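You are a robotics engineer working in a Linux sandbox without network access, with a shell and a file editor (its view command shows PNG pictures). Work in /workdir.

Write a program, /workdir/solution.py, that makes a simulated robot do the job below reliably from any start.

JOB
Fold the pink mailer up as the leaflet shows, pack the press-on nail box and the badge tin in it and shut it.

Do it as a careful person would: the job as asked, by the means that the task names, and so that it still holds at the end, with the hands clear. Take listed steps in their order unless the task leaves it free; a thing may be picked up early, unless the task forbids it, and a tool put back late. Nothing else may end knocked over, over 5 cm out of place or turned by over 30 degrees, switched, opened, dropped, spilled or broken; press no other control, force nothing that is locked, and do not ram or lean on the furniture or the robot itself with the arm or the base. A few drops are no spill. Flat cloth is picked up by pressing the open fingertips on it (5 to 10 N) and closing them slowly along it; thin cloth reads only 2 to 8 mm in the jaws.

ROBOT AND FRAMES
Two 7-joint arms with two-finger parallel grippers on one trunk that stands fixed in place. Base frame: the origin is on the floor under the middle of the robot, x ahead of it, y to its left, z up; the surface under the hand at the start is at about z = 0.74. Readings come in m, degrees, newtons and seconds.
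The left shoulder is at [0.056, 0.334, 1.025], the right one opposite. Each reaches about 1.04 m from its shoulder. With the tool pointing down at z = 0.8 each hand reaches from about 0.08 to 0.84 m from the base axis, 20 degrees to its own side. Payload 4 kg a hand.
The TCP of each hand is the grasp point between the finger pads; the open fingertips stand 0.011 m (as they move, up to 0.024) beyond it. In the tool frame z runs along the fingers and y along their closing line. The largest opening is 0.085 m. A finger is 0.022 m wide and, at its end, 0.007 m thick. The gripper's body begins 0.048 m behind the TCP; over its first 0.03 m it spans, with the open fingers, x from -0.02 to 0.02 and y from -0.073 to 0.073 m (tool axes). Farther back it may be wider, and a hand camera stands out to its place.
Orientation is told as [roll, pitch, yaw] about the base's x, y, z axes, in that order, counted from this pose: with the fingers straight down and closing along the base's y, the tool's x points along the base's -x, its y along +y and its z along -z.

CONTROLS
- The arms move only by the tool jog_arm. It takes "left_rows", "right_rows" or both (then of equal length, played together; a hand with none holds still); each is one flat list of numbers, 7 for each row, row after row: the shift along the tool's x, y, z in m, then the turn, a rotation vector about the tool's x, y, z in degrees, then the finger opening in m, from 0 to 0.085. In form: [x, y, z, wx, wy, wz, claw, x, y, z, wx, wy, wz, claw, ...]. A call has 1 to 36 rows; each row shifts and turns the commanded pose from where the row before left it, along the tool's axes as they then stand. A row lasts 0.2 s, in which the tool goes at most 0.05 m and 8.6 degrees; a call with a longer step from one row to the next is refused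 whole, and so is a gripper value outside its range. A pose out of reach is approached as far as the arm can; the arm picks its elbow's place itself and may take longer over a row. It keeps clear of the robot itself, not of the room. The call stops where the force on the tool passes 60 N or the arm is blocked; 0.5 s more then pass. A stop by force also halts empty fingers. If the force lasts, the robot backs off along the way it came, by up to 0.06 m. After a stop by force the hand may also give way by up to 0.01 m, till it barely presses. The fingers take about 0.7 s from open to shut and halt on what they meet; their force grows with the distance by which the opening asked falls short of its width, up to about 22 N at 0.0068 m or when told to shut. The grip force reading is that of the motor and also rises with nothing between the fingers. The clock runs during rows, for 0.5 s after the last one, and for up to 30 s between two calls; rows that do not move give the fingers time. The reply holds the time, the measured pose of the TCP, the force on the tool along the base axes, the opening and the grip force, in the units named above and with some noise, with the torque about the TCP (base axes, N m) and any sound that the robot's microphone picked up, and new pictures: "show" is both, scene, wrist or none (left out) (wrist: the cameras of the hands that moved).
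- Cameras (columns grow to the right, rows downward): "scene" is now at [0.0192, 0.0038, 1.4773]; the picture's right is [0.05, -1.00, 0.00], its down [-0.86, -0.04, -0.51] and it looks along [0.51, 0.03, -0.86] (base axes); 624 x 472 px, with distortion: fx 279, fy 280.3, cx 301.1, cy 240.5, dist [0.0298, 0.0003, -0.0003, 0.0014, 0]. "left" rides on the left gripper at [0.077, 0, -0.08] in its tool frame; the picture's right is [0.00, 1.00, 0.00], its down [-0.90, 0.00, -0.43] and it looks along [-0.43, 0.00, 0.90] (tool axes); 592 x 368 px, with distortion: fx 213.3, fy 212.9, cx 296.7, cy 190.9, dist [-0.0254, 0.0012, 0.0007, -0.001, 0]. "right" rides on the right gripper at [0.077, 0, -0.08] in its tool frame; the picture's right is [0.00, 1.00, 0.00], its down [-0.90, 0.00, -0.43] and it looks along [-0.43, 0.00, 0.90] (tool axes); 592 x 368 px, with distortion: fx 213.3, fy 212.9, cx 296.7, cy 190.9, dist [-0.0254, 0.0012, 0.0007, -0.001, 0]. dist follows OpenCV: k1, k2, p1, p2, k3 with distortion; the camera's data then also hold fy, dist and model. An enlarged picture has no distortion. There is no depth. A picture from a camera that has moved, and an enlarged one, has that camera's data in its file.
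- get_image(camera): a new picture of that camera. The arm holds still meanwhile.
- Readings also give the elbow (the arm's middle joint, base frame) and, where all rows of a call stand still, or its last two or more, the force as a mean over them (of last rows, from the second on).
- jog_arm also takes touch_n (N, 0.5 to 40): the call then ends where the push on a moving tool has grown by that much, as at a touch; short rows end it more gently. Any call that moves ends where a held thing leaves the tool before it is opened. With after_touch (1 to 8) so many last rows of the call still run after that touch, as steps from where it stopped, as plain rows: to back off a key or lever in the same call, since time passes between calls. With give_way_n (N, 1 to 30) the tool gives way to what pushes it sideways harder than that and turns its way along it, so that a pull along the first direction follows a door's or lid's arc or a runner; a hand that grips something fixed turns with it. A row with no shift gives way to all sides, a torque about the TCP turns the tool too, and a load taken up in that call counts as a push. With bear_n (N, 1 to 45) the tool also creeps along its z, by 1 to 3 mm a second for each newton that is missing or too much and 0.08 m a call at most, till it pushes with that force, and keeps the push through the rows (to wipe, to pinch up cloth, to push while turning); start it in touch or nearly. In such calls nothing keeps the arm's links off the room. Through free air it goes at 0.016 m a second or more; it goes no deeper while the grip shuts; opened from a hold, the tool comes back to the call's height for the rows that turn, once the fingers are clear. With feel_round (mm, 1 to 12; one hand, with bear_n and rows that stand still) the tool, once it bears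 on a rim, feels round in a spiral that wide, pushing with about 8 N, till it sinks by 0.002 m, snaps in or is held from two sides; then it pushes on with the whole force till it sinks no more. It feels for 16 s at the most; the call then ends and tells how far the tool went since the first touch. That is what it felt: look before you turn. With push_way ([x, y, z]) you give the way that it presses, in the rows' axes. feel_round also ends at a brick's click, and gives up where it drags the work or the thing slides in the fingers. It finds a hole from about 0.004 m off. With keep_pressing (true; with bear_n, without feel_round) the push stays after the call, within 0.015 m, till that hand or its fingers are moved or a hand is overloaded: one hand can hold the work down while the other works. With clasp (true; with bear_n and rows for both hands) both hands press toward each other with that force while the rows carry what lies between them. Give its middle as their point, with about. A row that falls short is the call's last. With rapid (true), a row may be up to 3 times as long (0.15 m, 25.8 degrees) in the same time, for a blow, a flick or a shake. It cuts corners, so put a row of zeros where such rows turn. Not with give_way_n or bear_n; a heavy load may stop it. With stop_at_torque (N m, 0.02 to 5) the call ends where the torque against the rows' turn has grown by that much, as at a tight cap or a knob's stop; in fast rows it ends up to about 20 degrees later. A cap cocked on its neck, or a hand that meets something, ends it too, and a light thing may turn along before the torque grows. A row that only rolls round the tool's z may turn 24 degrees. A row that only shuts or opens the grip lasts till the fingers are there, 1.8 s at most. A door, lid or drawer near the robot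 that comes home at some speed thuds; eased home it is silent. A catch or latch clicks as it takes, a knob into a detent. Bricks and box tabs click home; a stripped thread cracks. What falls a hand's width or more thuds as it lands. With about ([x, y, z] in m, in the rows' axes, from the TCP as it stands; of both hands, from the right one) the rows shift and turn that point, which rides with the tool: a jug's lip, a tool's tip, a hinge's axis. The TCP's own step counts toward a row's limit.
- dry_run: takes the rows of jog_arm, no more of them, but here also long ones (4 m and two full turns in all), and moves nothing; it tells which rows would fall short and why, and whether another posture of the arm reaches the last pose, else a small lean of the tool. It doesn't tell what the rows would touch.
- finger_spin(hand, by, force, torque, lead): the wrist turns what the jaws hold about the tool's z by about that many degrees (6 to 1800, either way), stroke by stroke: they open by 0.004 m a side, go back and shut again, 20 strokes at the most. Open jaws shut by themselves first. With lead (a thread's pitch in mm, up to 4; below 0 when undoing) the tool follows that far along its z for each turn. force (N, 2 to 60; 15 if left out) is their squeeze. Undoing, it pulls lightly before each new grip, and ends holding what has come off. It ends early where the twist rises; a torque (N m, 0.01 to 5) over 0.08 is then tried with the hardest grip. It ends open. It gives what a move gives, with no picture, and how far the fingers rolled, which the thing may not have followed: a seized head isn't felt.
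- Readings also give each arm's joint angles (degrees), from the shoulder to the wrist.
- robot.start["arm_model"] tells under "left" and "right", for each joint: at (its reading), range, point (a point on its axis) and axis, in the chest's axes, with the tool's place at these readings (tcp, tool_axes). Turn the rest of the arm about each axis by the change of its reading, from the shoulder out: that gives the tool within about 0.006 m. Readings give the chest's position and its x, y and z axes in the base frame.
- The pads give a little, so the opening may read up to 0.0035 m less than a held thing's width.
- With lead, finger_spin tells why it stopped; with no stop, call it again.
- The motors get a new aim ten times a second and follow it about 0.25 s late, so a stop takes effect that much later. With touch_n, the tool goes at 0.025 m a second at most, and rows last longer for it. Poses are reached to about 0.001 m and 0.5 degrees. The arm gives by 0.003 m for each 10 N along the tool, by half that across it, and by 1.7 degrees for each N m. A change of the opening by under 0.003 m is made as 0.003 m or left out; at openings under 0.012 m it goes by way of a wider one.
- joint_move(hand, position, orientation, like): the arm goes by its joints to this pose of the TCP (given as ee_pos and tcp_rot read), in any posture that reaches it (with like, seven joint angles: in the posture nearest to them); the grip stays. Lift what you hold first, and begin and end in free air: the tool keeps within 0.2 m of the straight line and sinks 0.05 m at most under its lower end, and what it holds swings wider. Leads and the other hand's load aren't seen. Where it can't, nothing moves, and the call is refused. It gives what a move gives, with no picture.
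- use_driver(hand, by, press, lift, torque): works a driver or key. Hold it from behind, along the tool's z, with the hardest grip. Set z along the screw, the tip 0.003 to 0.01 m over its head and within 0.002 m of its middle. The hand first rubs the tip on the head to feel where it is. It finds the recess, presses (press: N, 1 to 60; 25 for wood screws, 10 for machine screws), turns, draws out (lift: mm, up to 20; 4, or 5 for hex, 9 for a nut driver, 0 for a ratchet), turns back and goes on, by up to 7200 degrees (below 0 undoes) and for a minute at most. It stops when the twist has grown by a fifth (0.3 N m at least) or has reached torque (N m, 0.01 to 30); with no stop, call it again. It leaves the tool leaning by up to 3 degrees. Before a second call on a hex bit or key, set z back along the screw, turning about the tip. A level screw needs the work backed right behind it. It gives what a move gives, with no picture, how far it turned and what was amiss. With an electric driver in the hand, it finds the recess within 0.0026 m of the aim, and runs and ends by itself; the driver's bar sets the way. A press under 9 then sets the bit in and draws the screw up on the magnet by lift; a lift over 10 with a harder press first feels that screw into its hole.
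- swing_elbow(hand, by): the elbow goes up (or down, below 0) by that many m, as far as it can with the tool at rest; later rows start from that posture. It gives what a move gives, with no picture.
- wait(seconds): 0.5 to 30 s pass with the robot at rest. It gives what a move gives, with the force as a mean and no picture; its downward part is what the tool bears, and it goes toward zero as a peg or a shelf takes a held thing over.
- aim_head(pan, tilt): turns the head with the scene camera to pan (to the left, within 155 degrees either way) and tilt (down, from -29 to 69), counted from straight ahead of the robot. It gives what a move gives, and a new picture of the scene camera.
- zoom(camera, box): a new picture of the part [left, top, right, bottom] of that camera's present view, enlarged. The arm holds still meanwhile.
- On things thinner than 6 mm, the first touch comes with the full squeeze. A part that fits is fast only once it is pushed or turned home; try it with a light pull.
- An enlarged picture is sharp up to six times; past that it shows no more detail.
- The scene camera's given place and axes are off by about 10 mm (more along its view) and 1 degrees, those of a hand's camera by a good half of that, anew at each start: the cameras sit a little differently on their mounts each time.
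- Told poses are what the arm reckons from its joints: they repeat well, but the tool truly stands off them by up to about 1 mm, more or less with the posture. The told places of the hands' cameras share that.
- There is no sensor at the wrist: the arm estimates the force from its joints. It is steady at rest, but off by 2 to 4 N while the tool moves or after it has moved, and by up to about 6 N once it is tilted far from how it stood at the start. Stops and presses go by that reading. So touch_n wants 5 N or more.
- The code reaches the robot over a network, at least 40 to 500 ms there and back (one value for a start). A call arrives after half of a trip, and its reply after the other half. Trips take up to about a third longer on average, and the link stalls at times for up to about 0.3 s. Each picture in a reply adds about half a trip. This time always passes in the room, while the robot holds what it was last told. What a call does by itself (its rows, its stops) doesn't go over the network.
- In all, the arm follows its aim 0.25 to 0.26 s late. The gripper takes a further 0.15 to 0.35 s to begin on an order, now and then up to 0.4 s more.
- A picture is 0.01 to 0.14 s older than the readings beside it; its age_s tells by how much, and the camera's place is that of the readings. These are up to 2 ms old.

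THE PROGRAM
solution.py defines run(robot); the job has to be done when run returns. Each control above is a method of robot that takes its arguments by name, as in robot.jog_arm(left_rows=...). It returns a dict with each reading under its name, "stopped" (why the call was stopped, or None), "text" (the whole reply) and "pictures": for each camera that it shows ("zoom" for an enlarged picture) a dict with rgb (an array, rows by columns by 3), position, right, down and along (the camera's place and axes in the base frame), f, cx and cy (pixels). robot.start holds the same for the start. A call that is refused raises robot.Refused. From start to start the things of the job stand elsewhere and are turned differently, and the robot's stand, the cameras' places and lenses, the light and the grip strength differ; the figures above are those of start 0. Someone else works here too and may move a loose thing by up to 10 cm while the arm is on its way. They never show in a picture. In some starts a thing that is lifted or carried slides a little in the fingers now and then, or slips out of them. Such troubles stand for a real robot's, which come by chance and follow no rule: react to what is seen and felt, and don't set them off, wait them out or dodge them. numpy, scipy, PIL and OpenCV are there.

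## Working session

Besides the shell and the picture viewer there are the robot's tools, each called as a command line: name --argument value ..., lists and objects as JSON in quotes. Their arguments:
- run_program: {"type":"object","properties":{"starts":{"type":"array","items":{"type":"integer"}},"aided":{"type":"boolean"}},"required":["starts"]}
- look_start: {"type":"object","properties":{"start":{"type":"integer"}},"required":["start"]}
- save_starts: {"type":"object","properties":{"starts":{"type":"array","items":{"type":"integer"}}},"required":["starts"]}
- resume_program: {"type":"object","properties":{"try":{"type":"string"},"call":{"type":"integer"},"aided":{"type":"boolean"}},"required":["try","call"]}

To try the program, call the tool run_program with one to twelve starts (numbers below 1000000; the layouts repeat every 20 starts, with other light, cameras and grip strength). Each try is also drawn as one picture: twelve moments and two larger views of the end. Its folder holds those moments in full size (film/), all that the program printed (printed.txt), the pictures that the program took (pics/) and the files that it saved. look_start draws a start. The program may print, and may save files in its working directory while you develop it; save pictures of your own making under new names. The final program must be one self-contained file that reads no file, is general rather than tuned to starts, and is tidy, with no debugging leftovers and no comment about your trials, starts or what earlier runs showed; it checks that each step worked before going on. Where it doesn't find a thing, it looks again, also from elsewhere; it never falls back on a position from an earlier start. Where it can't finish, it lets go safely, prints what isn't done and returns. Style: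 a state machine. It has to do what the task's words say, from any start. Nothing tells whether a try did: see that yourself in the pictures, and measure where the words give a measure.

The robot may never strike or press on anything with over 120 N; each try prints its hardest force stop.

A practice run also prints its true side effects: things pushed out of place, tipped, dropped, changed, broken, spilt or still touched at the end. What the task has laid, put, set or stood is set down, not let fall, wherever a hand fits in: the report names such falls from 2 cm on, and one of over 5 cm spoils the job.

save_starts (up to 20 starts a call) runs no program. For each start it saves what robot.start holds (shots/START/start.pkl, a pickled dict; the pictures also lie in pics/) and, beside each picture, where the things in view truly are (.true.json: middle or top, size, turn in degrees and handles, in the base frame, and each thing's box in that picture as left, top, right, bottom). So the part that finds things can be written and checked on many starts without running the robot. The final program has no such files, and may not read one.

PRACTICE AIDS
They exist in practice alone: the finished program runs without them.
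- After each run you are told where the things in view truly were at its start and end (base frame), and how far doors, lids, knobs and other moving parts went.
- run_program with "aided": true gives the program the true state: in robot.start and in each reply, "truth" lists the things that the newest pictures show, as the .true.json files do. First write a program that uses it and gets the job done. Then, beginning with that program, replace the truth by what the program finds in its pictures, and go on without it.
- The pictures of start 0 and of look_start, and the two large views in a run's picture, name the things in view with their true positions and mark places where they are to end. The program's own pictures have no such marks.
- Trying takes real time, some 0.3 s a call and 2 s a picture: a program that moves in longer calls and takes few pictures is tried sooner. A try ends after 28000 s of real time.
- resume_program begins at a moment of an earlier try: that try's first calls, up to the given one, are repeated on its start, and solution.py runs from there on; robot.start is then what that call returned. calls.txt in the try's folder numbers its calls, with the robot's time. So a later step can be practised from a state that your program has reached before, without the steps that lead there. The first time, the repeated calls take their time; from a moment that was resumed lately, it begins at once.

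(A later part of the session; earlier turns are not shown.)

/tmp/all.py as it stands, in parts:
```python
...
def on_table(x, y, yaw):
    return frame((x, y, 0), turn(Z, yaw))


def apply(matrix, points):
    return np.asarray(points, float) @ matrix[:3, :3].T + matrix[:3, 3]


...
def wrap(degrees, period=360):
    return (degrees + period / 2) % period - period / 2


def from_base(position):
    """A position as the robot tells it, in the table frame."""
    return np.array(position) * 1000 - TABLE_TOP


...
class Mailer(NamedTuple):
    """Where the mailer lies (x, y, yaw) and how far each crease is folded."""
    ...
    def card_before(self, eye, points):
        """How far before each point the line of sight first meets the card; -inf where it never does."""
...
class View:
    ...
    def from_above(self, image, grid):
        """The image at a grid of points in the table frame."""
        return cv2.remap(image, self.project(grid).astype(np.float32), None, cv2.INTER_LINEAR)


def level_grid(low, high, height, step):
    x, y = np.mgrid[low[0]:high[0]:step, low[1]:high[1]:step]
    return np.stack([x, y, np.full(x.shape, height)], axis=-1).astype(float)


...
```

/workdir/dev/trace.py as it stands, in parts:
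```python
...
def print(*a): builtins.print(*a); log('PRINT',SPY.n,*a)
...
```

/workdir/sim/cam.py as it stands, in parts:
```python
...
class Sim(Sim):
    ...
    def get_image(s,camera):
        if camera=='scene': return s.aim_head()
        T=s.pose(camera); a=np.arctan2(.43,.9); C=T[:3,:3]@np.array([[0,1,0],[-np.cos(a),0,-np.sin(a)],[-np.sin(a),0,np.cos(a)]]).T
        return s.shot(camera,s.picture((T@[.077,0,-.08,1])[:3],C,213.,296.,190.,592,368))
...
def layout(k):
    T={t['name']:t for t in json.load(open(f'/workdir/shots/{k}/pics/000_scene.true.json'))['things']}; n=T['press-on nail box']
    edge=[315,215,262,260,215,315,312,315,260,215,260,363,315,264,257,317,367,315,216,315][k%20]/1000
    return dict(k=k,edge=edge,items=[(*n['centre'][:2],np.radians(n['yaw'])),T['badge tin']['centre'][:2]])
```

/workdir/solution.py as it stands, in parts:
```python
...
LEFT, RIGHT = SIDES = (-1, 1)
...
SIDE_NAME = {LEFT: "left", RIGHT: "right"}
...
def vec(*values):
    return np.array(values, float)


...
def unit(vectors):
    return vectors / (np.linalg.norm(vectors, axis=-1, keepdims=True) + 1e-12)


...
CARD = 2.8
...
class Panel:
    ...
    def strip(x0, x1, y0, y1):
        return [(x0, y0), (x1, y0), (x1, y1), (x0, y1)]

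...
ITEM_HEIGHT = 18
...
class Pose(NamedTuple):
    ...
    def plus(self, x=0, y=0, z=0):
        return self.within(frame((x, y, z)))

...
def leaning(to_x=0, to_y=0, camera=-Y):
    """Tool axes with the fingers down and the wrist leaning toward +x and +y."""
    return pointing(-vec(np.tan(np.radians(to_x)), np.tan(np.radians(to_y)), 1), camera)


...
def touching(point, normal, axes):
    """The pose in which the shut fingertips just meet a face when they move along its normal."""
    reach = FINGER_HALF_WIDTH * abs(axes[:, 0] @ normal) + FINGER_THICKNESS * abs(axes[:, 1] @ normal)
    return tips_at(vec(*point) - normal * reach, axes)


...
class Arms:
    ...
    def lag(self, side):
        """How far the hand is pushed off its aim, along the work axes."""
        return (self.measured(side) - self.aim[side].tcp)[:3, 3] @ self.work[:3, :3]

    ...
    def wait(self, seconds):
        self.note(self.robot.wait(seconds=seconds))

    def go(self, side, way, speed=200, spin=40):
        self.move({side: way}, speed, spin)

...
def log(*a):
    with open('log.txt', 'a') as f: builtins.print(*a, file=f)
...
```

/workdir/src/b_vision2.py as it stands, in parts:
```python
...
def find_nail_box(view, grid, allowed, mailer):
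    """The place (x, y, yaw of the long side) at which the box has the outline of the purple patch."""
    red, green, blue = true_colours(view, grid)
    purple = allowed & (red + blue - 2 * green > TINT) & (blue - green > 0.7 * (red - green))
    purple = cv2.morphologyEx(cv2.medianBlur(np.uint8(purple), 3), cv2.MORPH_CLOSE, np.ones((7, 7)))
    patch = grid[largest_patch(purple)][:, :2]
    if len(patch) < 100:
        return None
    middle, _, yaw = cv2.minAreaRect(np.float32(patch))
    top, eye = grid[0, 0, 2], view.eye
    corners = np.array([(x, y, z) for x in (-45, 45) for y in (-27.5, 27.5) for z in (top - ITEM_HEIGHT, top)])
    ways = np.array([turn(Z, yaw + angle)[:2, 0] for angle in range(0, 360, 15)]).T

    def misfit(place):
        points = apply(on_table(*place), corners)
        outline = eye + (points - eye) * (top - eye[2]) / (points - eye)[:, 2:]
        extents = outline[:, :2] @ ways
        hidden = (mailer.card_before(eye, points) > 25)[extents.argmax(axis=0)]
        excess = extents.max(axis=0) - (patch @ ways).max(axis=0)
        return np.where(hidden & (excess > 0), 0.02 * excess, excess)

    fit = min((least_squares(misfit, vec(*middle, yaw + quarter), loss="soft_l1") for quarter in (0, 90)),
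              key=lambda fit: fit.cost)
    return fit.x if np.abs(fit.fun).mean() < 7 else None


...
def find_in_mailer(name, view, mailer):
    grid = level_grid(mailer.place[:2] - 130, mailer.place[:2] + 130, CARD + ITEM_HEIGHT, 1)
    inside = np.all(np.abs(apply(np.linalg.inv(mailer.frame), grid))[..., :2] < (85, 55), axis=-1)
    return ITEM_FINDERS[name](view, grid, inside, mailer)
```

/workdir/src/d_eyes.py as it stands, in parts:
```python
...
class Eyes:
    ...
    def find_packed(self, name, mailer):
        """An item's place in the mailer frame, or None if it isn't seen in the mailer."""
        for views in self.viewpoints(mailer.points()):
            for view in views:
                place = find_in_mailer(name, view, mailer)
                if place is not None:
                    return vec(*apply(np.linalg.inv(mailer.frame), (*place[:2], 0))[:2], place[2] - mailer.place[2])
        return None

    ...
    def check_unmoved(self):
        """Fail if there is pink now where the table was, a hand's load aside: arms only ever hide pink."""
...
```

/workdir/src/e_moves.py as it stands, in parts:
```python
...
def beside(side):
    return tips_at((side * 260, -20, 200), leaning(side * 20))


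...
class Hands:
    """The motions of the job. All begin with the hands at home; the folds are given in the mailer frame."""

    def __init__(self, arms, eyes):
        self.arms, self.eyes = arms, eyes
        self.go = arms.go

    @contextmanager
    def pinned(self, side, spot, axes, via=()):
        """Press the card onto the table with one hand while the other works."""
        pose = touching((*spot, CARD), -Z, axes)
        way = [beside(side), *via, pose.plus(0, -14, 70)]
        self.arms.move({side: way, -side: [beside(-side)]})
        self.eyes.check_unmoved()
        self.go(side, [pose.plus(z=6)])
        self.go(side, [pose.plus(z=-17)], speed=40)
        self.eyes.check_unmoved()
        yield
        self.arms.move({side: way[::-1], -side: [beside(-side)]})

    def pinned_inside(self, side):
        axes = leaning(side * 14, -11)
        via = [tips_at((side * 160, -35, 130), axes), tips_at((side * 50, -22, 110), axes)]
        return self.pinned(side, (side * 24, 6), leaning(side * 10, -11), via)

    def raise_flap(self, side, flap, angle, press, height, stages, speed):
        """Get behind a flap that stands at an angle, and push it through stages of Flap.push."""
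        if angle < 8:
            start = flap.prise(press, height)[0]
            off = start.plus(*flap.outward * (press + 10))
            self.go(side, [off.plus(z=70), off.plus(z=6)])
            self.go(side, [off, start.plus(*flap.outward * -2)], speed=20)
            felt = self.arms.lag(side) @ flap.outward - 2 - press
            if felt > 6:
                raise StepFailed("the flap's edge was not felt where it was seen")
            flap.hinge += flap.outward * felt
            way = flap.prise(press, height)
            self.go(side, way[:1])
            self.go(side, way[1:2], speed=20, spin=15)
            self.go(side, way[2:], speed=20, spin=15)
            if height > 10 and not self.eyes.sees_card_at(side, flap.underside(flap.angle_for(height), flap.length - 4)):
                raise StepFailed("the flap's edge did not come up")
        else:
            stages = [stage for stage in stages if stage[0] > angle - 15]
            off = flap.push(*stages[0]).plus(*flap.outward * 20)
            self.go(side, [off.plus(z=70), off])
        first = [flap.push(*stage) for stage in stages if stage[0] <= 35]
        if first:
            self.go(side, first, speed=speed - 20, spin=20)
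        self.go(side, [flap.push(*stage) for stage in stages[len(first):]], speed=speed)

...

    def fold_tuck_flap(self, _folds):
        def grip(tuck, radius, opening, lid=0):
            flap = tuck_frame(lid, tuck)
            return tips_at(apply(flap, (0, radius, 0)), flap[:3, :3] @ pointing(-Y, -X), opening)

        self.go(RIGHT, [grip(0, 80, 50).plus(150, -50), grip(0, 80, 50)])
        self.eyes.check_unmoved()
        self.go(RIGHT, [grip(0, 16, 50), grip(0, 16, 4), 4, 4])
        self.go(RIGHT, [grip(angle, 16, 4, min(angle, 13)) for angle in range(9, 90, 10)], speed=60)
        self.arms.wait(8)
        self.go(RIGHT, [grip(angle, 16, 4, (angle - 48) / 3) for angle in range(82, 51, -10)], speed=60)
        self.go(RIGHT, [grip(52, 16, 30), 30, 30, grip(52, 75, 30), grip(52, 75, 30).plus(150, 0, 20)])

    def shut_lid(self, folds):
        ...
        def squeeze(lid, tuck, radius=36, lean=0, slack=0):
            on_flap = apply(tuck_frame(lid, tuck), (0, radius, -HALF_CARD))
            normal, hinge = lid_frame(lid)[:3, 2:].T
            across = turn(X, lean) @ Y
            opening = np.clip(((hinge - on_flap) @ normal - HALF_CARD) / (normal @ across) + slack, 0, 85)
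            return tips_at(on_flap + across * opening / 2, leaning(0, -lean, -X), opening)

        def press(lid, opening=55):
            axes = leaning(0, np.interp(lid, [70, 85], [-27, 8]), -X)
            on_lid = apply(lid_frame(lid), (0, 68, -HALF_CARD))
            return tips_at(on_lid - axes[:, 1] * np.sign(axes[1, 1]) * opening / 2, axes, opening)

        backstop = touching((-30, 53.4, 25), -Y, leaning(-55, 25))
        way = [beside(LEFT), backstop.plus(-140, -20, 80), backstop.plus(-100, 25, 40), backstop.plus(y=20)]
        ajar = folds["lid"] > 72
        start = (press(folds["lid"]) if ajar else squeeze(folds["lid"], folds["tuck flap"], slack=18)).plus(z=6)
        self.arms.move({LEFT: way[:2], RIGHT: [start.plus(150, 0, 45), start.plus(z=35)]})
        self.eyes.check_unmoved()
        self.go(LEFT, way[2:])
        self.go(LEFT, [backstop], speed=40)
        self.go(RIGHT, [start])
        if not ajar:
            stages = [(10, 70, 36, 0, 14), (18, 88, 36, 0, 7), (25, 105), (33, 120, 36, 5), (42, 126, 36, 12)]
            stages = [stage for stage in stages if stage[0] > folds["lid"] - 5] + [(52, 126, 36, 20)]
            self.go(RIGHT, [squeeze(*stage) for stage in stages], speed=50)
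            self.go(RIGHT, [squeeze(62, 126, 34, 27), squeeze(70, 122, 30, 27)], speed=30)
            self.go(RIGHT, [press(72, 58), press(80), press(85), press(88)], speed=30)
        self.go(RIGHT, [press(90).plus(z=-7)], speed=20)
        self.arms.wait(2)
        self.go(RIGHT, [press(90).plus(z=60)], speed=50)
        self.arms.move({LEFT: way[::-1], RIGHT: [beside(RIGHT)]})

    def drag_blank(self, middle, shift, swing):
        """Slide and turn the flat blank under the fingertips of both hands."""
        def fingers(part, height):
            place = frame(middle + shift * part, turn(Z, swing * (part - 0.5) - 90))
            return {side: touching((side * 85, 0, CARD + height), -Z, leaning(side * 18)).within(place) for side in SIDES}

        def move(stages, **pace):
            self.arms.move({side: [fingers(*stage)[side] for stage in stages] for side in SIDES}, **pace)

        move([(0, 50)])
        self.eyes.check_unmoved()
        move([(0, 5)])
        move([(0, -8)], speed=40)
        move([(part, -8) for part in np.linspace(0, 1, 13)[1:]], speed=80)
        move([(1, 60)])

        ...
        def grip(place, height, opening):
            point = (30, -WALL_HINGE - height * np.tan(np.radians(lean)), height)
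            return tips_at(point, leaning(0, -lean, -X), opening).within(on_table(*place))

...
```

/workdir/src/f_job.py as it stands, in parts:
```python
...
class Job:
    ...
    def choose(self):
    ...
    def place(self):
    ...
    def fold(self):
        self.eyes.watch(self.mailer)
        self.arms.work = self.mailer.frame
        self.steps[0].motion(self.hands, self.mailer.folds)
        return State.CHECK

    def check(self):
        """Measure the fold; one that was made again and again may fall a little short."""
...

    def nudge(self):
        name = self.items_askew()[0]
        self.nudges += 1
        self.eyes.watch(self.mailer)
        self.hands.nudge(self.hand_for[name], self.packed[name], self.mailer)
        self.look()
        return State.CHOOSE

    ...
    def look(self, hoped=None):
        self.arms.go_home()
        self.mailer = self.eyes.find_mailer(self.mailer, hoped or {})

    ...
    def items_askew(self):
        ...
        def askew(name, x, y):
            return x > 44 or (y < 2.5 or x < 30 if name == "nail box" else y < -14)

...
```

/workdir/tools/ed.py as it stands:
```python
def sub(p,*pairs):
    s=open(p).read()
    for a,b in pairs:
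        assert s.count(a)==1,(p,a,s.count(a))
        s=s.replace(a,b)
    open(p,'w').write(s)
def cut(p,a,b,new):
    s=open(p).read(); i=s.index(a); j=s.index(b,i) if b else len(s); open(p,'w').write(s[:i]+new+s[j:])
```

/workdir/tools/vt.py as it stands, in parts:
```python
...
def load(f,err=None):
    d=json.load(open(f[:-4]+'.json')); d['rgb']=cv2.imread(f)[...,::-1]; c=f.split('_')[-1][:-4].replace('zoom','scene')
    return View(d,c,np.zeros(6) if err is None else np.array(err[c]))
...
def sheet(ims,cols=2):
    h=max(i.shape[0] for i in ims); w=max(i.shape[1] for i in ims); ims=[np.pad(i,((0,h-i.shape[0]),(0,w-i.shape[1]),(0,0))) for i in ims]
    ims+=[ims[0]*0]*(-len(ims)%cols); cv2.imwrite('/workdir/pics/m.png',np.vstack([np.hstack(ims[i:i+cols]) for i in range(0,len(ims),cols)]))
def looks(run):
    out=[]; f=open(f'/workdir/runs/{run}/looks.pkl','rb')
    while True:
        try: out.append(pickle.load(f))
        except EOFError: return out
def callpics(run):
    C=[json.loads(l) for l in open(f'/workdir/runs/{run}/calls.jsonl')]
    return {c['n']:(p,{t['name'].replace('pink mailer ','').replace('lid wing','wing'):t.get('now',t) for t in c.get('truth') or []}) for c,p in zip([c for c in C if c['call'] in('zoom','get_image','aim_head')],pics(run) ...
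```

```bash
cd /workdir; cat > /tmp/t8.py <<'E'
exec(open('tools/vt.py').read())
ims=[]; R=[]
for run in sys.argv[2:]:
    L=looks(run); C=callpics(run); c=None
    for n,(f,T) in C.items():
        Lk=[l for l in L if l[0]<=n]
        if not Lk: continue
        l=Lk[-1]; m=Mailer(*l[1]); v=load(f,l[2])
        if 'press-on nail box' in T: t=T['press-on nail box']; c=from_base(t['centre'])
        if c is None or n-l[0]>1 or v.camera!='scene' or m.folds.get('lid',0)>30 or 'press-on nail box' not in T or v.focal[0]<600: continue
        q=apply(np.linalg.inv(m.frame),c)
        if abs(q[0])>90: continue
        p=find_in_mailer('nail box',v,m); e=None if p is None else apply(np.linalg.inv(m.frame),(*p[:2],0))[:2]
        R.append((run,n,q[:2],None if p is None else e-q[:2],None if p is None else round(wrap(p[2]-m.place[2]-90,180),1)))
        grid=apply(m.frame,level_grid((-100,-70),(100,70),20.8,.5)); im=v.from_above(v.rgb,grid)[...,::-1].astype(np.uint8).transpose(1,0,2)[::-1].copy()
        if p is not None:
            P=apply(np.linalg.inv(m.frame)@on_table(*p),[(45,27.5,0),(45,-27.5,0),(-45,-27.5,0),(-45,27.5,0)]); cv2.polylines(im,[np.int32(np.c_[(P[:,0]+100)*2,(70-P[:,1])*2])],True,(0,255,0))
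        cv2.putText(im,f'{run} {n} {q[1]:.1f}',(3,12),0,.45,(0,0,0)); ims.append(im)
for run in sys.argv[2:]: print(run,' '.join(f"{r[1]}:v{r[2][1]:.0f}e{r[3]}y{r[4]}" for r in R if r[0]==run))
sheet(eval('ims[%s]'%sys.argv[1]),4)
E
python /tmp/t8.py "::3" 040_start5 034_start16 034_start1
```

```text
040_start5 25:v-0e[-11.6  12. ]y-83.2 26:v-0e[-12.9   9.9]y-86.0 34:v-1e[0.7 5.4]y0.8 35:v-1e[0.6 5.5]y0.9 43:v-0e[0.6 5.3]y1.0 44:v-0e[0.6 5.1]y0.6 55:v-0e[0.9 5.4]y1.0 56:v-0e[0.6 5.2]y0.6
034_start16 58:v-328eNoneyNone 374:v4e[0.  1.6]y0.5 375:v4e[0.  1.6]y0.5 391:v4e[0.1 1.7]y0.5 392:v4e[0.1 1.7]y0.5 406:v0e[-15.6  12.1]y-87.6 407:v0e[-1.   4.9]y-0.4 418:v-1e[0.  6.8]y-0.2 419:v-1e[0.  6.8]y-0.2 430:v-3e[-0.3  9.3]y0.0 431:v-3e[-0.2  9.3]y0.0 440:v-5e[3.7 6.4]y89.8 441:v-5e[4.6 6.6]y89.8 451:v-5e[3.6 7. ]y-89.6 452:v-5e[ 0.6 11.8]y-0.3 459:v-6e[-0.8 12. ]y0.1 460:v-6e[-0.8 12. ]y0.2
034_start1 304:v5e[ 0.6 -0.8]y-0.6 305:v5e[ 0.6 -0.8]y-0.6 321:v5e[ 0.6 -0.7]y-0.6 322:v5e[ 0.5 -0.7]y-0.6 334:v3e[0.5 1.5]y0.7 335:v3e[0.7 1.5]y0.8 346:v1e[-10.8   9.6]y-84.1 347:v1e[-10.9   9.7]y-83.8 358:v-1e[-14.   11.5]y-87.1 359:v-1e[-14.1  11.4]y-87.3 370:v-2e[0.4 7.9]y0.6 371:v-2e[0.2 7.6]y-0.0
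```

View /workdir/pics/m.png

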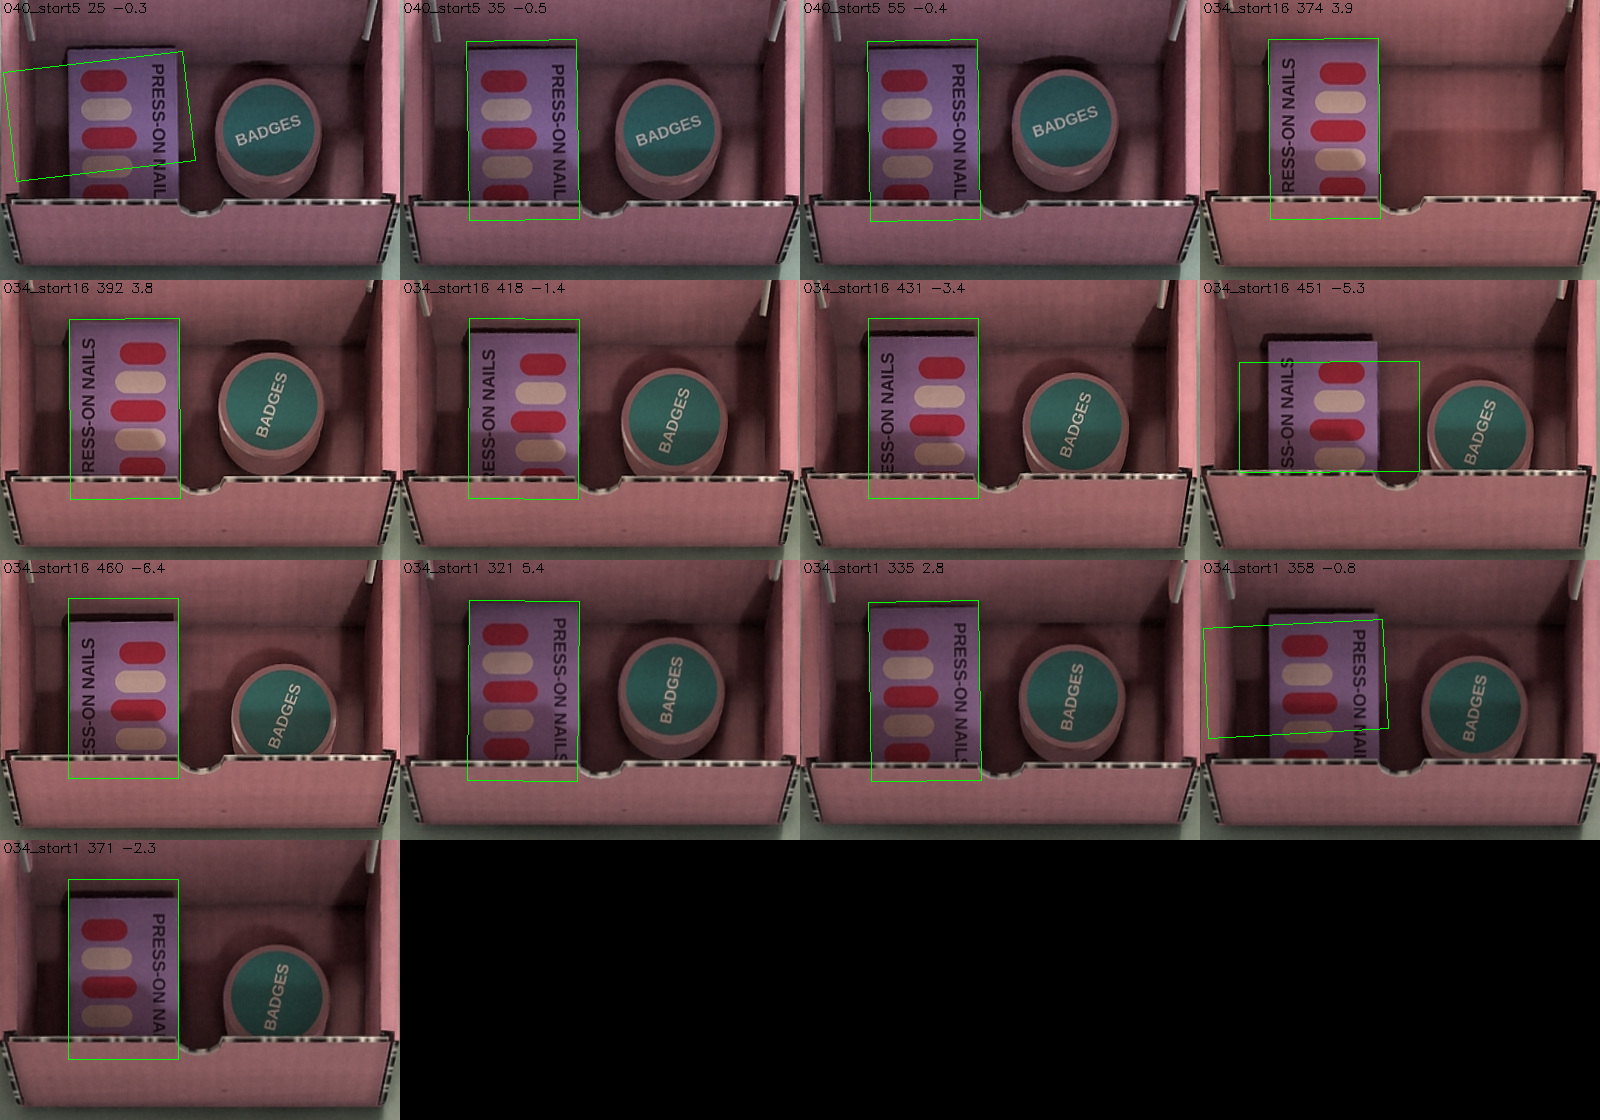

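```bash
cd /workdir; python - <<'E'
exec(open('tools/ed.py').read())
sub('src/b_vision2.py',
('''for angle in range(0, 360, 15)]).T
''','''for angle in range(0, 360, 15)]).T
    just_beyond = patch[(patch @ ways).argmax(axis=0)] + 5 * ways.T
    hidden = mailer.card_before(eye, np.insert(just_beyond, 2, top, axis=1)) > 25
'''),
('''        extents = outline[:, :2] @ ways
        hidden = (mailer.card_before(eye, points) > 25)[extents.argmax(axis=0)]
        excess = extents.max(axis=0) - (patch @ ways).max(axis=0)
''','''        excess = (outline[:, :2] @ ways).max(axis=0) - (patch @ ways).max(axis=0)
'''))
E
python /tmp/t8.py "::3" 040_start5 034_start16 034_start1 034_start2 033_start8 033_start9
```

```text
040_start5 25:v-0e[0.9 0.2]y2.2 26:v-0e[0.3 0.4]y0.2 34:v-1e[1.3 0.1]y1.8 35:v-1e[1.3 0.1]y1.9 43:v-0e[ 1.2 -0.1]y1.9 44:v-0e[1.1 0. ]y1.5 55:v-0e[1.4 0. ]y1.9 56:v-0e[ 1.2 -0. ]y1.7
034_start16 58:v-328eNoneyNone 374:v4e[-0.2 -1.7]y0.3 375:v4e[-0.2 -1.4]y0.3 391:v4e[-0.2 -1.4]y0.3 392:v4e[-0.1 -1.4]y0.2 406:v0e[-0.8  0.2]y0.1 407:v0e[-0.6 -0.5]y0.4 418:v-1e[ 1.5 -1.9]y2.9 419:v-1e[ 2.6 -1.7]y4.5 430:v-3e[ 0.4 -1.2]y1.5 431:v-3e[ 2.2 -1. ]y4.2 440:v-5e[ 1.8 -1.7]y2.8 441:v-5e[ 3.3 -0.3]y5.4 451:v-5e[ 2.8 -1.4]y4.4 452:v-5e[ 2. -1.]y3.4 459:v-6e[-0.5 -0.4]y0.5 460:v-6e[-0.7 -0.1]y0.5
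034_start1 304:v5e[ 2.4 -3.5]y3.4 305:v5e[ 2.8 -3.2]y3.9 321:v5e[ 2.7 -3.4]y3.5 322:v5e[ 2.2 -3.1]y2.8 334:v3e[ 2.  -2.8]y3.1 335:v3e[ 2.  -2.8]y3.1 346:v1e[ 1.1 -2.1]y1.4 347:v1e[ 1.1 -2.2]y1.3 358:v-1e[ 1.  -2.3]y1.9 359:v-1e[ 0.2 -2.6]y0.8 370:v-2e[ 1.8 -3.4]y3.0 371:v-2e[ 1.8 -3. ]y2.9
034_start2 318:v3e[ 2.7 -0.5]y2.7 319:v3e[ 2.7 -0.7]y2.7 335:v3e[ 2.8 -0.8]y2.6 351:v3e[ 3.  -0.6]y2.7 352:v3e[ 3.  -0.6]y2.8 364:v1e[ 2.9 -0.8]y2.9 365:v1e[ 2.5 -0.3]y2.1 376:v-0e[ 2.  -0.5]y2.9 377:v-0e[ 2.3 -0.5]y3.4 388:v-2e[ 1.7 -0.8]y1.2 389:v-2e[ 1.3 -0.2]y0.8 400:v-4e[0.8 0.1]y-0.5 401:v-4e[0.6 0.3]y-0.6
033_start8 327:v1e[ 1.2 -0.9]y1.8 328:v1e[ 1.2 -1. ]y2.3 345:v1e[-0.1 -0.7]y1.1 346:v1e[ 0.3 -0.9]y1.8 356:v-2e[ 0.3 -0.6]y1.7 357:v-2e[-0.5 -1.1]y0.7 364:v-1e[-0.  -0.6]y0.6 365:v-1e[ 0.1 -0.3]y0.8
033_start9 82:v525eNoneyNone 391:v2e[ 0.8 -0.7]y1.7 392:v2e[ 0.8 -0.8]y1.8 409:v2e[ 0.8 -0.6]y0.7 410:v2e[ 1.3 -0.6]y1.3 420:v0e[-0.2 -0.8]y0.5 421:v0e[-0.2 -0.8]y0.5
```

```bash
cd /workdir; python - <<'E'
exec(open('tools/ed.py').read())
p='src/e_moves.py'
sub(p,
('''    def raise_flap(self''','''    @contextmanager
    def backed(self, right_way):
        """Keep the mailer from sliding back with the left hand, while the right one sets out on its way and works."""
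        backstop = touching((-30, 53.4, 25), -Y, leaning(-55, 25))
        way = [beside(LEFT), backstop.plus(-140, -20, 80), backstop.plus(-100, 25, 40), backstop.plus(y=20)]
        self.arms.move({LEFT: way[:2], RIGHT: right_way})
        self.eyes.check_unmoved()
        self.go(LEFT, way[2:])
        self.go(LEFT, [backstop], speed=40)
        yield
        self.arms.move({LEFT: way[::-1], RIGHT: [beside(RIGHT)]})

    def raise_flap(self'''),
('''        self.go(RIGHT, [grip(0, 80, 50).plus(150, -50), grip(0, 80, 50)])
        self.eyes.check_unmoved()
        self.go(RIGHT, [grip(0, 16, 50), grip(0, 16, 4), 4, 4])
        self.go(RIGHT, [grip(angle, 16, 4, min(angle, 13)) for angle in range(9, 90, 10)], speed=60)
        self.arms.wait(8)
        self.go(RIGHT, [grip(angle, 16, 4, (angle - 48) / 3) for angle in range(82, 51, -10)], speed=60)
        self.go(RIGHT, [grip(52, 16, 30), 30, 30, grip(52, 75, 30), grip(52, 75, 30).plus(150, 0, 20)])
''','''        lid, tuck = folds["lid"], folds.get("tuck flap", 0)
        with self.backed([grip(tuck, 80, 50, lid).plus(150, -50), grip(tuck, 80, 50, lid)]):
            self.go(RIGHT, [grip(tuck, 16, 50, lid), grip(tuck, 16, 4, lid), 4, 4])
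            self.go(RIGHT, [grip(angle, 16, 4) for angle in np.linspace(tuck, 100, 11)[1:]], speed=60)
            self.arms.wait(4)
            self.go(RIGHT, [grip(angle, 16, 4) for angle in range(91, 54, -9)], speed=60)
            self.go(RIGHT, [grip(55, 16, 30), 30, 30, grip(55, 75, 30), grip(55, 75, 30).plus(190, -20, 20)])
'''),("def grip(tuck, radius, opening, lid=0):","def grip(tuck, radius, opening, lid=2):"))
s=open(p).read()
a=s.index("        backstop = touching((-30, 53.4, 25), -Y, leaning(-55, 25))\n        way = [beside(LEFT), backstop.plus(-140, -20, 80), backstop.plus(-100, 25, 40), backstop.plus(y=20)]\n        ajar"); b=s.index("    def drag_blank")
s=s[:a]+'''        ajar = folds["lid"] > 72
        start = (press(folds["lid"]) if ajar else squeeze(folds["lid"], folds["tuck flap"], slack=18)).plus(z=6)
        with self.backed([start.plus(150, 0, 45), start.plus(z=35)]):
            self.go(RIGHT, [start])
            if not ajar:
                stages = [(10, 70, 36, 0, 14), (18, 88, 36, 0, 7), (25, 105), (33, 120, 36, 5), (42, 126, 36, 12)]
                stages = [stage for stage in stages if stage[0] > folds["lid"] - 5] + [(52, 126, 36, 20)]
                self.go(RIGHT, [squeeze(*stage) for stage in stages], speed=50)
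                self.go(RIGHT, [squeeze(62, 126, 34, 27), squeeze(70, 122, 30, 27)], speed=30)
                self.go(RIGHT, [press(72, 58), press(80), press(85), press(88)], speed=30)
            self.go(RIGHT, [press(90).plus(z=-7)], speed=20)
            self.arms.wait(2)
            self.go(RIGHT, [press(90).plus(z=60)], speed=50)

'''+s[b:]
a=s.index("    def nudge(")
s=s[:a]+'''    def nudge(self, side, place):
        """Slide an item that lies askew in the mailer to its spot on this side, under the fingertips."""
        def fingers(spot, height):
            return touching((spot[0] - side * 8, spot[1], CARD + ITEM_HEIGHT + height), -Z, leaning(-side * 5, -24))

        shift = vec(side * 36, 5) - place
        goal = place + shift + 3 * unit(shift)
        way = [fingers((side * 8, -80), 85), fingers((side * 20, -25), 55), fingers(place, 8)]
        with self.backed([beside(RIGHT), way[0].plus(x=130)]):
            self.go(RIGHT, way)
            self.go(RIGHT, [fingers(place, -4), fingers(goal, -4), fingers(goal, 8)], speed=25)
            self.go(RIGHT, way[1::-1] + [way[0].plus(x=130)])


'''
open(p,'w').write(s)
sub('src/f_job.py',("        self.hands.nudge(self.hand_for[name], self.packed[name], self.mailer)\n","        self.arms.work = self.mailer.frame\n        self.hands.nudge(self.hand_for[name], self.packed[name])\n"),("y < 2.5 or x < 30","y < -1 or x < 28"))
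sub('src/d_eyes.py',("return vec(*apply(np.linalg.inv(mailer.frame), (*place[:2], 0))[:2], place[2] - mailer.place[2])","return apply(np.linalg.inv(mailer.frame), (*place[:2], 0))[:2]"))
E
cat > /tmp/x3.py <<'E'
def extra(job):
    H=job.hands; A=job.arms
    job.choose(); job.fold(); job.check(); job.choose()
    def fingers(side,spot, height): return touching((spot[0] - side * 8, spot[1], CARD + ITEM_HEIGHT + height), -Z, leaning(-side * 5, -24))
    for name,d in(('nail box',(-12,-14)),):
        s=job.hand_for[name]; p=job.packed[name][:2]; A.work=job.mailer.frame
        pin=touching((89,-20,61.5),-Z,leaning(50)); H.go(RIGHT,[beside(RIGHT),pin.plus(40,0,30),pin.plus(z=5)]); H.go(RIGHT,[pin.plus(z=-7)],speed=30)
        w=[beside(s), fingers(s,(s * 20, -80), 85), fingers(s,(s * 20, -25), 55)]
        H.go(s,w+[fingers(s,p,8)]); H.go(s,[fingers(s,p,-4)],speed=25); log('F',A.readings[SIDE_NAME[s]+'_contact_force'],A.lag(s)); SPY.get_image(camera=SIDE_NAME[-s])
        H.go(s,[fingers(s,p+d,-4),fingers(s,p+d,8)],speed=25); H.go(s,w[::-1]); H.go(RIGHT,[pin.plus(z=5),pin.plus(40,0,30),beside(RIGHT)]); job.look()
E
python tools/res.py 034_start5 353 2 /tmp/x3.py; sed -i "s/^LOOSE=.*; UNTIL=0/LOOSE=[]; UNTIL=0/" solution.py
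```

```text
look 353 left 2 resume from 352
```

resume_program --try "034_start5" --call 352 --aided true

```text
start 5: the program crashed; ended at 705 s after 6 calls; force stops 0; side effects: none; picture: runs/041_start5/film.png
truly, at the start (base frame, m): pink mailer middle [0.51, 0.091, 0.741], turned -51.0 degrees; press-on nail box middle [0.605, 0.385, 0.749], turned -176.0 degrees; pink mailer inside top [0.514, 0.094, 0.743], turned -51.0 degrees; badge tin middle [0.529, -0.21, 0.749], turned -109.0 degrees; pink mailer right front ear middle [0.52, -0.046, 0.741], turned to -0.0 degrees (shut 90.0, open 0.0); pink mailer right wall top middle [0.608, -0.029, 0.741], turned to -0.0 degrees (shut 90.0, open 0.0); pink mailer right inner wall middle [0.628, -0.053, 0.741], turned to -0.0 degrees (shut 90.0, open 0.0); pink mailer right outer wall middle [0.588, -0.004, 0.741], turned to -0.0 degrees (shut 90.0, open 0.0); pink mailer front wall middle [0.448, 0.04, 0.741], turned to 0.0 degrees (shut 90.0, open 0.0); pink mailer right back ear middle [0.643, 0.054, 0.741], turned to 0.0 degrees (shut 90.0, open 0.0); pink mailer left inner wall middle [0.393, 0.236, 0.741], turned to -0.0 degrees (shut 90.0, open 0.0); pink mailer left back ear middle [0.501, 0.228, 0.741], turned to 0.0 degrees (shut 90.0, open 0.0); pink mailer left wall top middle [0.413, 0.211, 0.741], turned to -0.0 degrees (shut 90.0, open 0.0); pink mailer left outer wall middle [0.433, 0.186, 0.741], turned to -0.0 degrees (shut 90.0, open 0.0); pink mailer left lid wing middle [0.569, 0.272, 0.741], turned to 0.0 degrees (shut 90.0, open 0.0); pink mailer back wall middle [0.573, 0.142, 0.741], turned to -0.0 degrees (shut 90.0, open 0.0)
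truly, at the end (base frame, m): pink mailer middle [0.436, 0.001, 0.741], turned -89.0 degrees; press-on nail box middle [0.44, 0.039, 0.752], turned -178.0 degrees; pink mailer inside top [0.44, 0.001, 0.743], turned -89.0 degrees; badge tin middle [0.445, -0.034, 0.752], turned -70.0 degrees; pink mailer left lid wing middle [0.468, 0.08, 0.85], turned to 97.4 degrees (shut 90.0, open 0.0); pink mailer right lid wing middle [0.47, -0.077, 0.85], turned to 100.1 degrees (shut 90.0, open 0.0); pink mailer left wall top middle [0.435, 0.091, 0.8], turned to 80.1 degrees (shut 90.0, open 0.0); pink mailer right wall top middle [0.437, -0.09, 0.8], turned to 81.2 degrees (shut 90.0, open 0.0); pink mailer left outer wall middle [0.435, 0.094, 0.771], turned to 89.6 degrees (shut 90.0, open 0.0); pink mailer left front ear middle [0.406, 0.09, 0.769], turned to 89.4 degrees (shut 90.0, open 0.0); pink mailer right outer wall middle [0.437, -0.093, 0.771], turned to 89.6 degrees (shut 90.0, open 0.0); pink mailer right front ear middle [0.408, -0.09, 0.769], turned to 89.4 degrees (shut 90.0, open 0.0); pink mailer left inner wall middle [0.435, 0.087, 0.772], turned to 99.1 degrees (shut 90.0, open 0.0); pink mailer right inner wall middle [0.437, -0.086, 0.772], turned to 98.0 degrees (shut 90.0, open 0.0); pink mailer tuck flap middle [0.492, 0.001, 0.925], turned to 1.3 degrees (shut 90.0, open 0.0)
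truly, parts that move: pink mailer right front ear turns from 90 (shut) to 0 (open) degrees: -0 at the start, -0 to 89.4 on the way, 89.4 at the end; pink mailer right wall top turns from 90 (shut) to 0 (open) degrees: -0 at the start, -0 to 81.2 on the way, 81.2 at the end; pink mailer right inner wall turns from 90 (shut) to 0 (open) degrees: -0 at the start, -0 to 98 on the way, 98 at the end; pink mailer right outer wall turns from 90 (shut) to 0 (open) degrees: -0 at the start, -0 to 89.6 on the way, 89.6 at the end; pink mailer front wall turns from 90 (shut) to 0 (open) degrees: 0 at the start, 0 to 0 on the way, 0 at the end; pink mailer right back ear turns from 90 (shut) to 0 (open) degrees: 0 at the start, 0 to 0 on the way, 0 at the end; pink mailer left inner wall turns from 90 (shut) to 0 (open) degrees: -0 at the start, -0 to 99.1 on the way, 99.1 at the end; pink mailer left back ear turns from 90 (shut) to 0 (open) degrees: 0 at the start, 0 to 89.4 on the way, 89.4 at the end
Traceback (most recent call last):
  File "solution.py", line 1459, in run
    job.run()
    ~~~~~~~^^
  File "solution.py", line 1246, in run
    state = handlers[state]()
  File "solution.py", line 1470, in survey
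    return extra(job) or State.CHOOSE
           ~~~~~^^^^^
  File "solution.py", line 1475, in extra
    job.choose(); job.fold(); job.check(); job.choose()
                  ~~~~~~~~^^
  File "solution.py", line 1299, in fold
    self.steps[0].motion(self.hands, self.mailer.folds)
    ~~~~~~~~~~~~~~~~~~~~^^^^^^^^^^^^^^^^^^^^^^^^^^^^^^^
  File "solution.py", line 1028, in fold_tuck_flap
    lid, tuck = folds["lid"], folds.get("tuck flap", 0)
                ^^^^^
NameError: name 'folds' is not defined. Did you mean: '_folds'?
```

```bash
cd /workdir; cat runs/041_start5/log.txt | cut -c1-240; cat runs/041_start5/printed.txt | tail -5
```

```text
  packed nail box [-37.6   2.4] [array([-38.2,   2.4,  12. ])]
  packed badge tin [34.5  7.6] [array([34.9,  5.9, 12. ])]
5 FOLD fold the tuck flap
    ~~~~~~~~~~~~~~~~~~~~^^^^^^^^^^^^^^^^^^^^^^^^^^^^^^^
  File "solution.py", line 1028, in fold_tuck_flap
    lid, tuck = folds["lid"], folds.get("tuck flap", 0)
                ^^^^^
NameError: name 'folds' is not defined. Did you mean: '_folds'?
```

```bash
cd /workdir; sed -i 's/def fold_tuck_flap(self, _folds)/def fold_tuck_flap(self, folds)/' src/e_moves.py; cat > tools/lint.py <<'E'
import glob,symtable,builtins,ast,re
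s=''.join(open(f).read() for f in sorted(glob.glob('/workdir/src/*.py'))); g={}; exec(s,g)
def walk(t):
    for y in t.get_symbols():
        if y.is_global() and y.is_referenced() and y.get_name() not in g and not hasattr(builtins,y.get_name()): print('undefined',y.get_name(),'in',t.get_name())
    for c in t.get_children(): walk(c)
walk(symtable.symtable(s,'s','exec'))
T=ast.parse(s)
names={n.name for n in ast.walk(T) if isinstance(n,(ast.FunctionDef,ast.ClassDef))}|{n.id for n in ast.walk(T) if isinstance(n,ast.Name) and isinstance(n.ctx,ast.Store)}|{n.attr for n in ast.walk(T) if isinstance(n,ast.Attribute) and isinstance(n.ctx,ast.Store)}|{a.asname or a.name for n in ast.walk(T) if isinstance(n,(ast.Import,ast.ImportFrom)) for a in n.names}
for n in names:
    if len(re.findall(r'\b%s\b'%n,s))<2 and n[0]!='_': print('unused',n)
for i,l in enumerate(s.split('\n')):
    if len(l)>120: print('long',i+1,len(l),l.strip()[:50])
E
python tools/lint.py; python tools/res.py 034_start5 353 2 /tmp/x3.py; sed -i "s/^LOOSE=.*; UNTIL=0/LOOSE=[]; UNTIL=0/" solution.py
```

```text
undefined panel in top
undefined side in top
long 378 124 free = np.max([view.from_above(np.uint8(view.pink 
long 587 121 shift, turned = step[:3, 3].round(1), Rotation.fro
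long 901 121 if height > 10 and not self.eyes.sees_card_at(side
long 1068 122 return {side: touching((side * 85, 0, CARD + heigh
look 353 left 2 resume from 352
```

resume_program --try "034_start5" --call 352 --aided true

```text
start 5: the program ran to its end; ended at 889 s after 70 calls; force stops 0; side effects: none; picture: runs/042_start5/film.png
truly, at the start (base frame, m): pink mailer middle [0.51, 0.091, 0.741], turned -51.0 degrees; press-on nail box middle [0.605, 0.385, 0.749], turned -176.0 degrees; pink mailer inside top [0.514, 0.094, 0.743], turned -51.0 degrees; badge tin middle [0.529, -0.21, 0.749], turned -109.0 degrees; pink mailer right front ear middle [0.52, -0.046, 0.741], turned to -0.0 degrees (shut 90.0, open 0.0); pink mailer right wall top middle [0.608, -0.029, 0.741], turned to -0.0 degrees (shut 90.0, open 0.0); pink mailer right inner wall middle [0.628, -0.053, 0.741], turned to -0.0 degrees (shut 90.0, open 0.0); pink mailer right outer wall middle [0.588, -0.004, 0.741], turned to -0.0 degrees (shut 90.0, open 0.0); pink mailer front wall middle [0.448, 0.04, 0.741], turned to 0.0 degrees (shut 90.0, open 0.0); pink mailer right back ear middle [0.643, 0.054, 0.741], turned to 0.0 degrees (shut 90.0, open 0.0); pink mailer left inner wall middle [0.393, 0.236, 0.741], turned to -0.0 degrees (shut 90.0, open 0.0); pink mailer left back ear middle [0.501, 0.228, 0.741], turned to 0.0 degrees (shut 90.0, open 0.0); pink mailer left wall top middle [0.413, 0.211, 0.741], turned to -0.0 degrees (shut 90.0, open 0.0); pink mailer left outer wall middle [0.433, 0.186, 0.741], turned to -0.0 degrees (shut 90.0, open 0.0); pink mailer left lid wing middle [0.569, 0.272, 0.741], turned to 0.0 degrees (shut 90.0, open 0.0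); pink mailer back wall middle [0.573, 0.142, 0.741], turned to -0.0 degrees (shut 90.0, open 0.0)
truly, at the end (base frame, m): pink mailer middle [0.439, -0.001, 0.741], turned -89.0 degrees; press-on nail box middle [0.441, 0.038, 0.752], turned -178.0 degrees; pink mailer inside top [0.443, -0.001, 0.743], turned -89.0 degrees; badge tin middle [0.445, -0.035, 0.752], turned -70.0 degrees; pink mailer left lid wing middle [0.467, 0.079, 0.849], turned to 97.4 degrees (shut 90.0, open 0.0); pink mailer right lid wing middle [0.47, -0.079, 0.849], turned to 100.1 degrees (shut 90.0, open 0.0); pink mailer right wall top middle [0.441, -0.091, 0.8], turned to 81.2 degrees (shut 90.0, open 0.0); pink mailer left wall top middle [0.438, 0.089, 0.8], turned to 80.1 degrees (shut 90.0, open 0.0); pink mailer right front ear middle [0.411, -0.092, 0.769], turned to 89.4 degrees (shut 90.0, open 0.0); pink mailer right outer wall middle [0.441, -0.095, 0.771], turned to 89.6 degrees (shut 90.0, open 0.0); pink mailer left outer wall middle [0.438, 0.092, 0.771], turned to 89.6 degrees (shut 90.0, open 0.0); pink mailer left front ear middle [0.409, 0.089, 0.769], turned to 89.4 degrees (shut 90.0, open 0.0); pink mailer right inner wall middle [0.441, -0.087, 0.772], turned to 98.0 degrees (shut 90.0, open 0.0); pink mailer left inner wall middle [0.438, 0.085, 0.772], turned to 99.1 degrees (shut 90.0, open 0.0); pink mailer tuck flap middle [0.466, -0.001, 0.913], turned to 54.7 degrees (shut 90.0, open 0.0)
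truly, parts that move: pink mailer right front ear turns from 90 (shut) to 0 (open) degrees: -0 at the start, -0 to 89.4 on the way, 89.4 at the end; pink mailer right wall top turns from 90 (shut) to 0 (open) degrees: -0 at the start, -0 to 81.2 on the way, 81.2 at the end; pink mailer right inner wall turns from 90 (shut) to 0 (open) degrees: -0 at the start, -0 to 98 on the way, 98 at the end; pink mailer right outer wall turns from 90 (shut) to 0 (open) degrees: -0 at the start, -0 to 89.6 on the way, 89.6 at the end; pink mailer front wall turns from 90 (shut) to 0 (open) degrees: 0 at the start, 0 to 89.5 on the way, 89.5 at the end; pink mailer right back ear turns from 90 (shut) to 0 (open) degrees: 0 at the start, 0 to 0 on the way, 0 at the end; pink mailer left inner wall turns from 90 (shut) to 0 (open) degrees: -0 at the start, -0 to 99.1 on the way, 99.1 at the end; pink mailer left back ear turns from 90 (shut) to 0 (open) degrees: 0 at the start, 0 to 89.5 on the way, 89.5 at the end
SURVEY: a pose was out of reach
FOLD: a pose was out of reach
FOLD: a pose was out of reach
FOLD: a pose was out of reach
FOLD: a pose was out of reach
FOLD: a pose was out of reach
Not done: fold the tuck flap, shut the lid.
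```

```bash
cd /workdir; cat runs/042_start5/log.txt | cut -c1-240; cat runs/042_start5/printed.txt | tail -5
```

```text
  packed badge tin [34.2  7.5] [array([34.9,  5.9, 12. ])]
  packed nail box [-37.6   3. ] [array([-38.2,   2.4,  12. ])]
5 FOLD fold the tuck flap
   !! 15 731.5 jog_arm None ['right hand out of reach, approached as far as the arm can: row 9 (row 9: joint 4 at its end (1 is at the shoulder); short by 0.027 m and 0.0 degrees)']
PRINT 15 SURVEY: a pose was out of reach
   !! 16 732.8 jog_arm None ['right hand out of reach, approached as far as the arm can: row 1 (row 1: joint 4 at its end (1 is at the shoulder); short by 0.03 m and 0.0 degrees)']
  look 26 757.1 [441.8  -1.1 -88.6] err [ 2.4 -0.1  0.5] FW=89 BW=89 L=5 TF=53/55 ag 0.90 0.91 o0.0 o0.0
  packed badge tin [33.8  4.5] [array([34. ,  2.4, 12. ])]
  packed nail box [-39.    0.5] [array([-39.1,   0.2,  12. ])]
28 FOLD fold the tuck flap
   !! 30 761.1 jog_arm None ['right hand out of reach, approached as far as the arm can: row 6 (row 6: joint 4 at its end (1 is at the shoulder); short by 0.03 m and 6.0 degrees)']
PRINT 30 FOLD: a pose was out of reach
   !! 31 765.9 jog_arm None ['right hand out of reach, approached as far as the arm can: row 16 (row 16: joint 4 at its end (1 is at the shoulder); short by 0.036 m and 0.0 degrees)']
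  look 35 786.4 [441.8  -1.1 -88.6] err [ 2.4 -0.1  0.5] FW=89 BW=89 L=5 TF=53/55 ag 0.88 0.90
  packed badge tin [33.8  4.5] [array([34. ,  2.4, 12. ])]
  packed nail box [-38.7   0.6] [array([-39.1,   0.2,  12. ])]
37 FOLD fold the tuck flap
   !! 39 790.7 jog_arm None ['right hand out of reach, approached as far as the arm can: row 6 (row 6: joint 4 at its end (1 is at the shoulder); short by 0.028 m and 6.0 degrees)']
PRINT 39 FOLD: a pose was out of reach
   !! 40 794.9 jog_arm None ['right hand out of reach, approached as far as the arm can: row 16 (row 16: joint 4 at its end (1 is at the shoulder); short by 0.038 m and 0.0 degrees)']
  look 44 813.0 [441.7  -1.  -88.6] err [ 2.4 -0.   0.5] FW=89 BW=89 L=5 TF=53/55 ag 0.89 0.91
  packed badge tin [33.8  4.5] [array([34.1,  2.4, 12. ])]
  packed nail box [-38.5   0.4] [array([-39. ,   0.2,  12. ])]
46 FOLD fold the tuck flap
   !! 48 816.9 jog_arm None ['right hand out of reach, approached as far as the arm can: row 6 (row 6: joint 4 at its end (1 is at the shoulder); short by 0.03 m and 6.0 degrees)']
PRINT 48 FOLD: a pose was out of reach
   !! 49 821.7 jog_arm None ['right hand out of reach, approached as far as the arm can: row 16 (row 16: joint 4 at its end (1 is at the shoulder); short by 0.037 m and 0.0 degrees)']
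  look 53 838.7 [441.7  -1.  -88.6] err [ 2.4 -0.   0.5] FW=89 BW=89 L=5 TF=53/55 ag 0.88 0.90
  packed badge tin [33.8  4.5] [array([34. ,  2.4, 12. ])]
  packed nail box [-38.6   0.3] [array([-39.1,   0.2,  12. ])]
55 FOLD fold the tuck flap
   !! 57 842.7 jog_arm None ['right hand out of reach, approached as far as the arm can: row 6 (row 6: joint 4 at its end (1 is at the shoulder); short by 0.03 m and 6.0 degrees)']
PRINT 57 FOLD: a pose was out of reach
   !! 58 847.5 jog_arm None ['right hand out of reach, approached as far as the arm can: row 16 (row 16: joint 4 at its end (1 is at the shoulder); short by 0.038 m and 0.0 degrees)']
  look 62 862.8 [441.7  -1.1 -88.6] err [ 2.4 -0.1  0.5] FW=89 BW=89 L=5 TF=53/55 ag 0.89 0.91
  packed badge tin [33.6  4.7] [array([33.9,  2.4, 12. ])]
  packed nail box [-38.7   0.4] [array([-39.1,   0.2,  12. ])]
64 FOLD fold the tuck flap
   !! 66 867.1 jog_arm None ['right hand out of reach, approached as far as the arm can: row 6 (row 6: joint 4 at its end (1 is at the shoulder); short by 0.028 m and 6.0 degrees)']
PRINT 66 FOLD: a pose was out of reach
   !! 67 871.8 jog_arm None ['right hand out of reach, approached as far as the arm can: row 16 (row 16: joint 4 at its end (1 is at the shoulder); short by 0.037 m and 0.0 degrees)']
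PRINT 70 Not done: fold the tuck flap, shut the lid.
FOLD: a pose was out of reach
FOLD: a pose was out of reach
FOLD: a pose was out of reach
FOLD: a pose was out of reach
Not done: fold the tuck flap, shut the lid.
```

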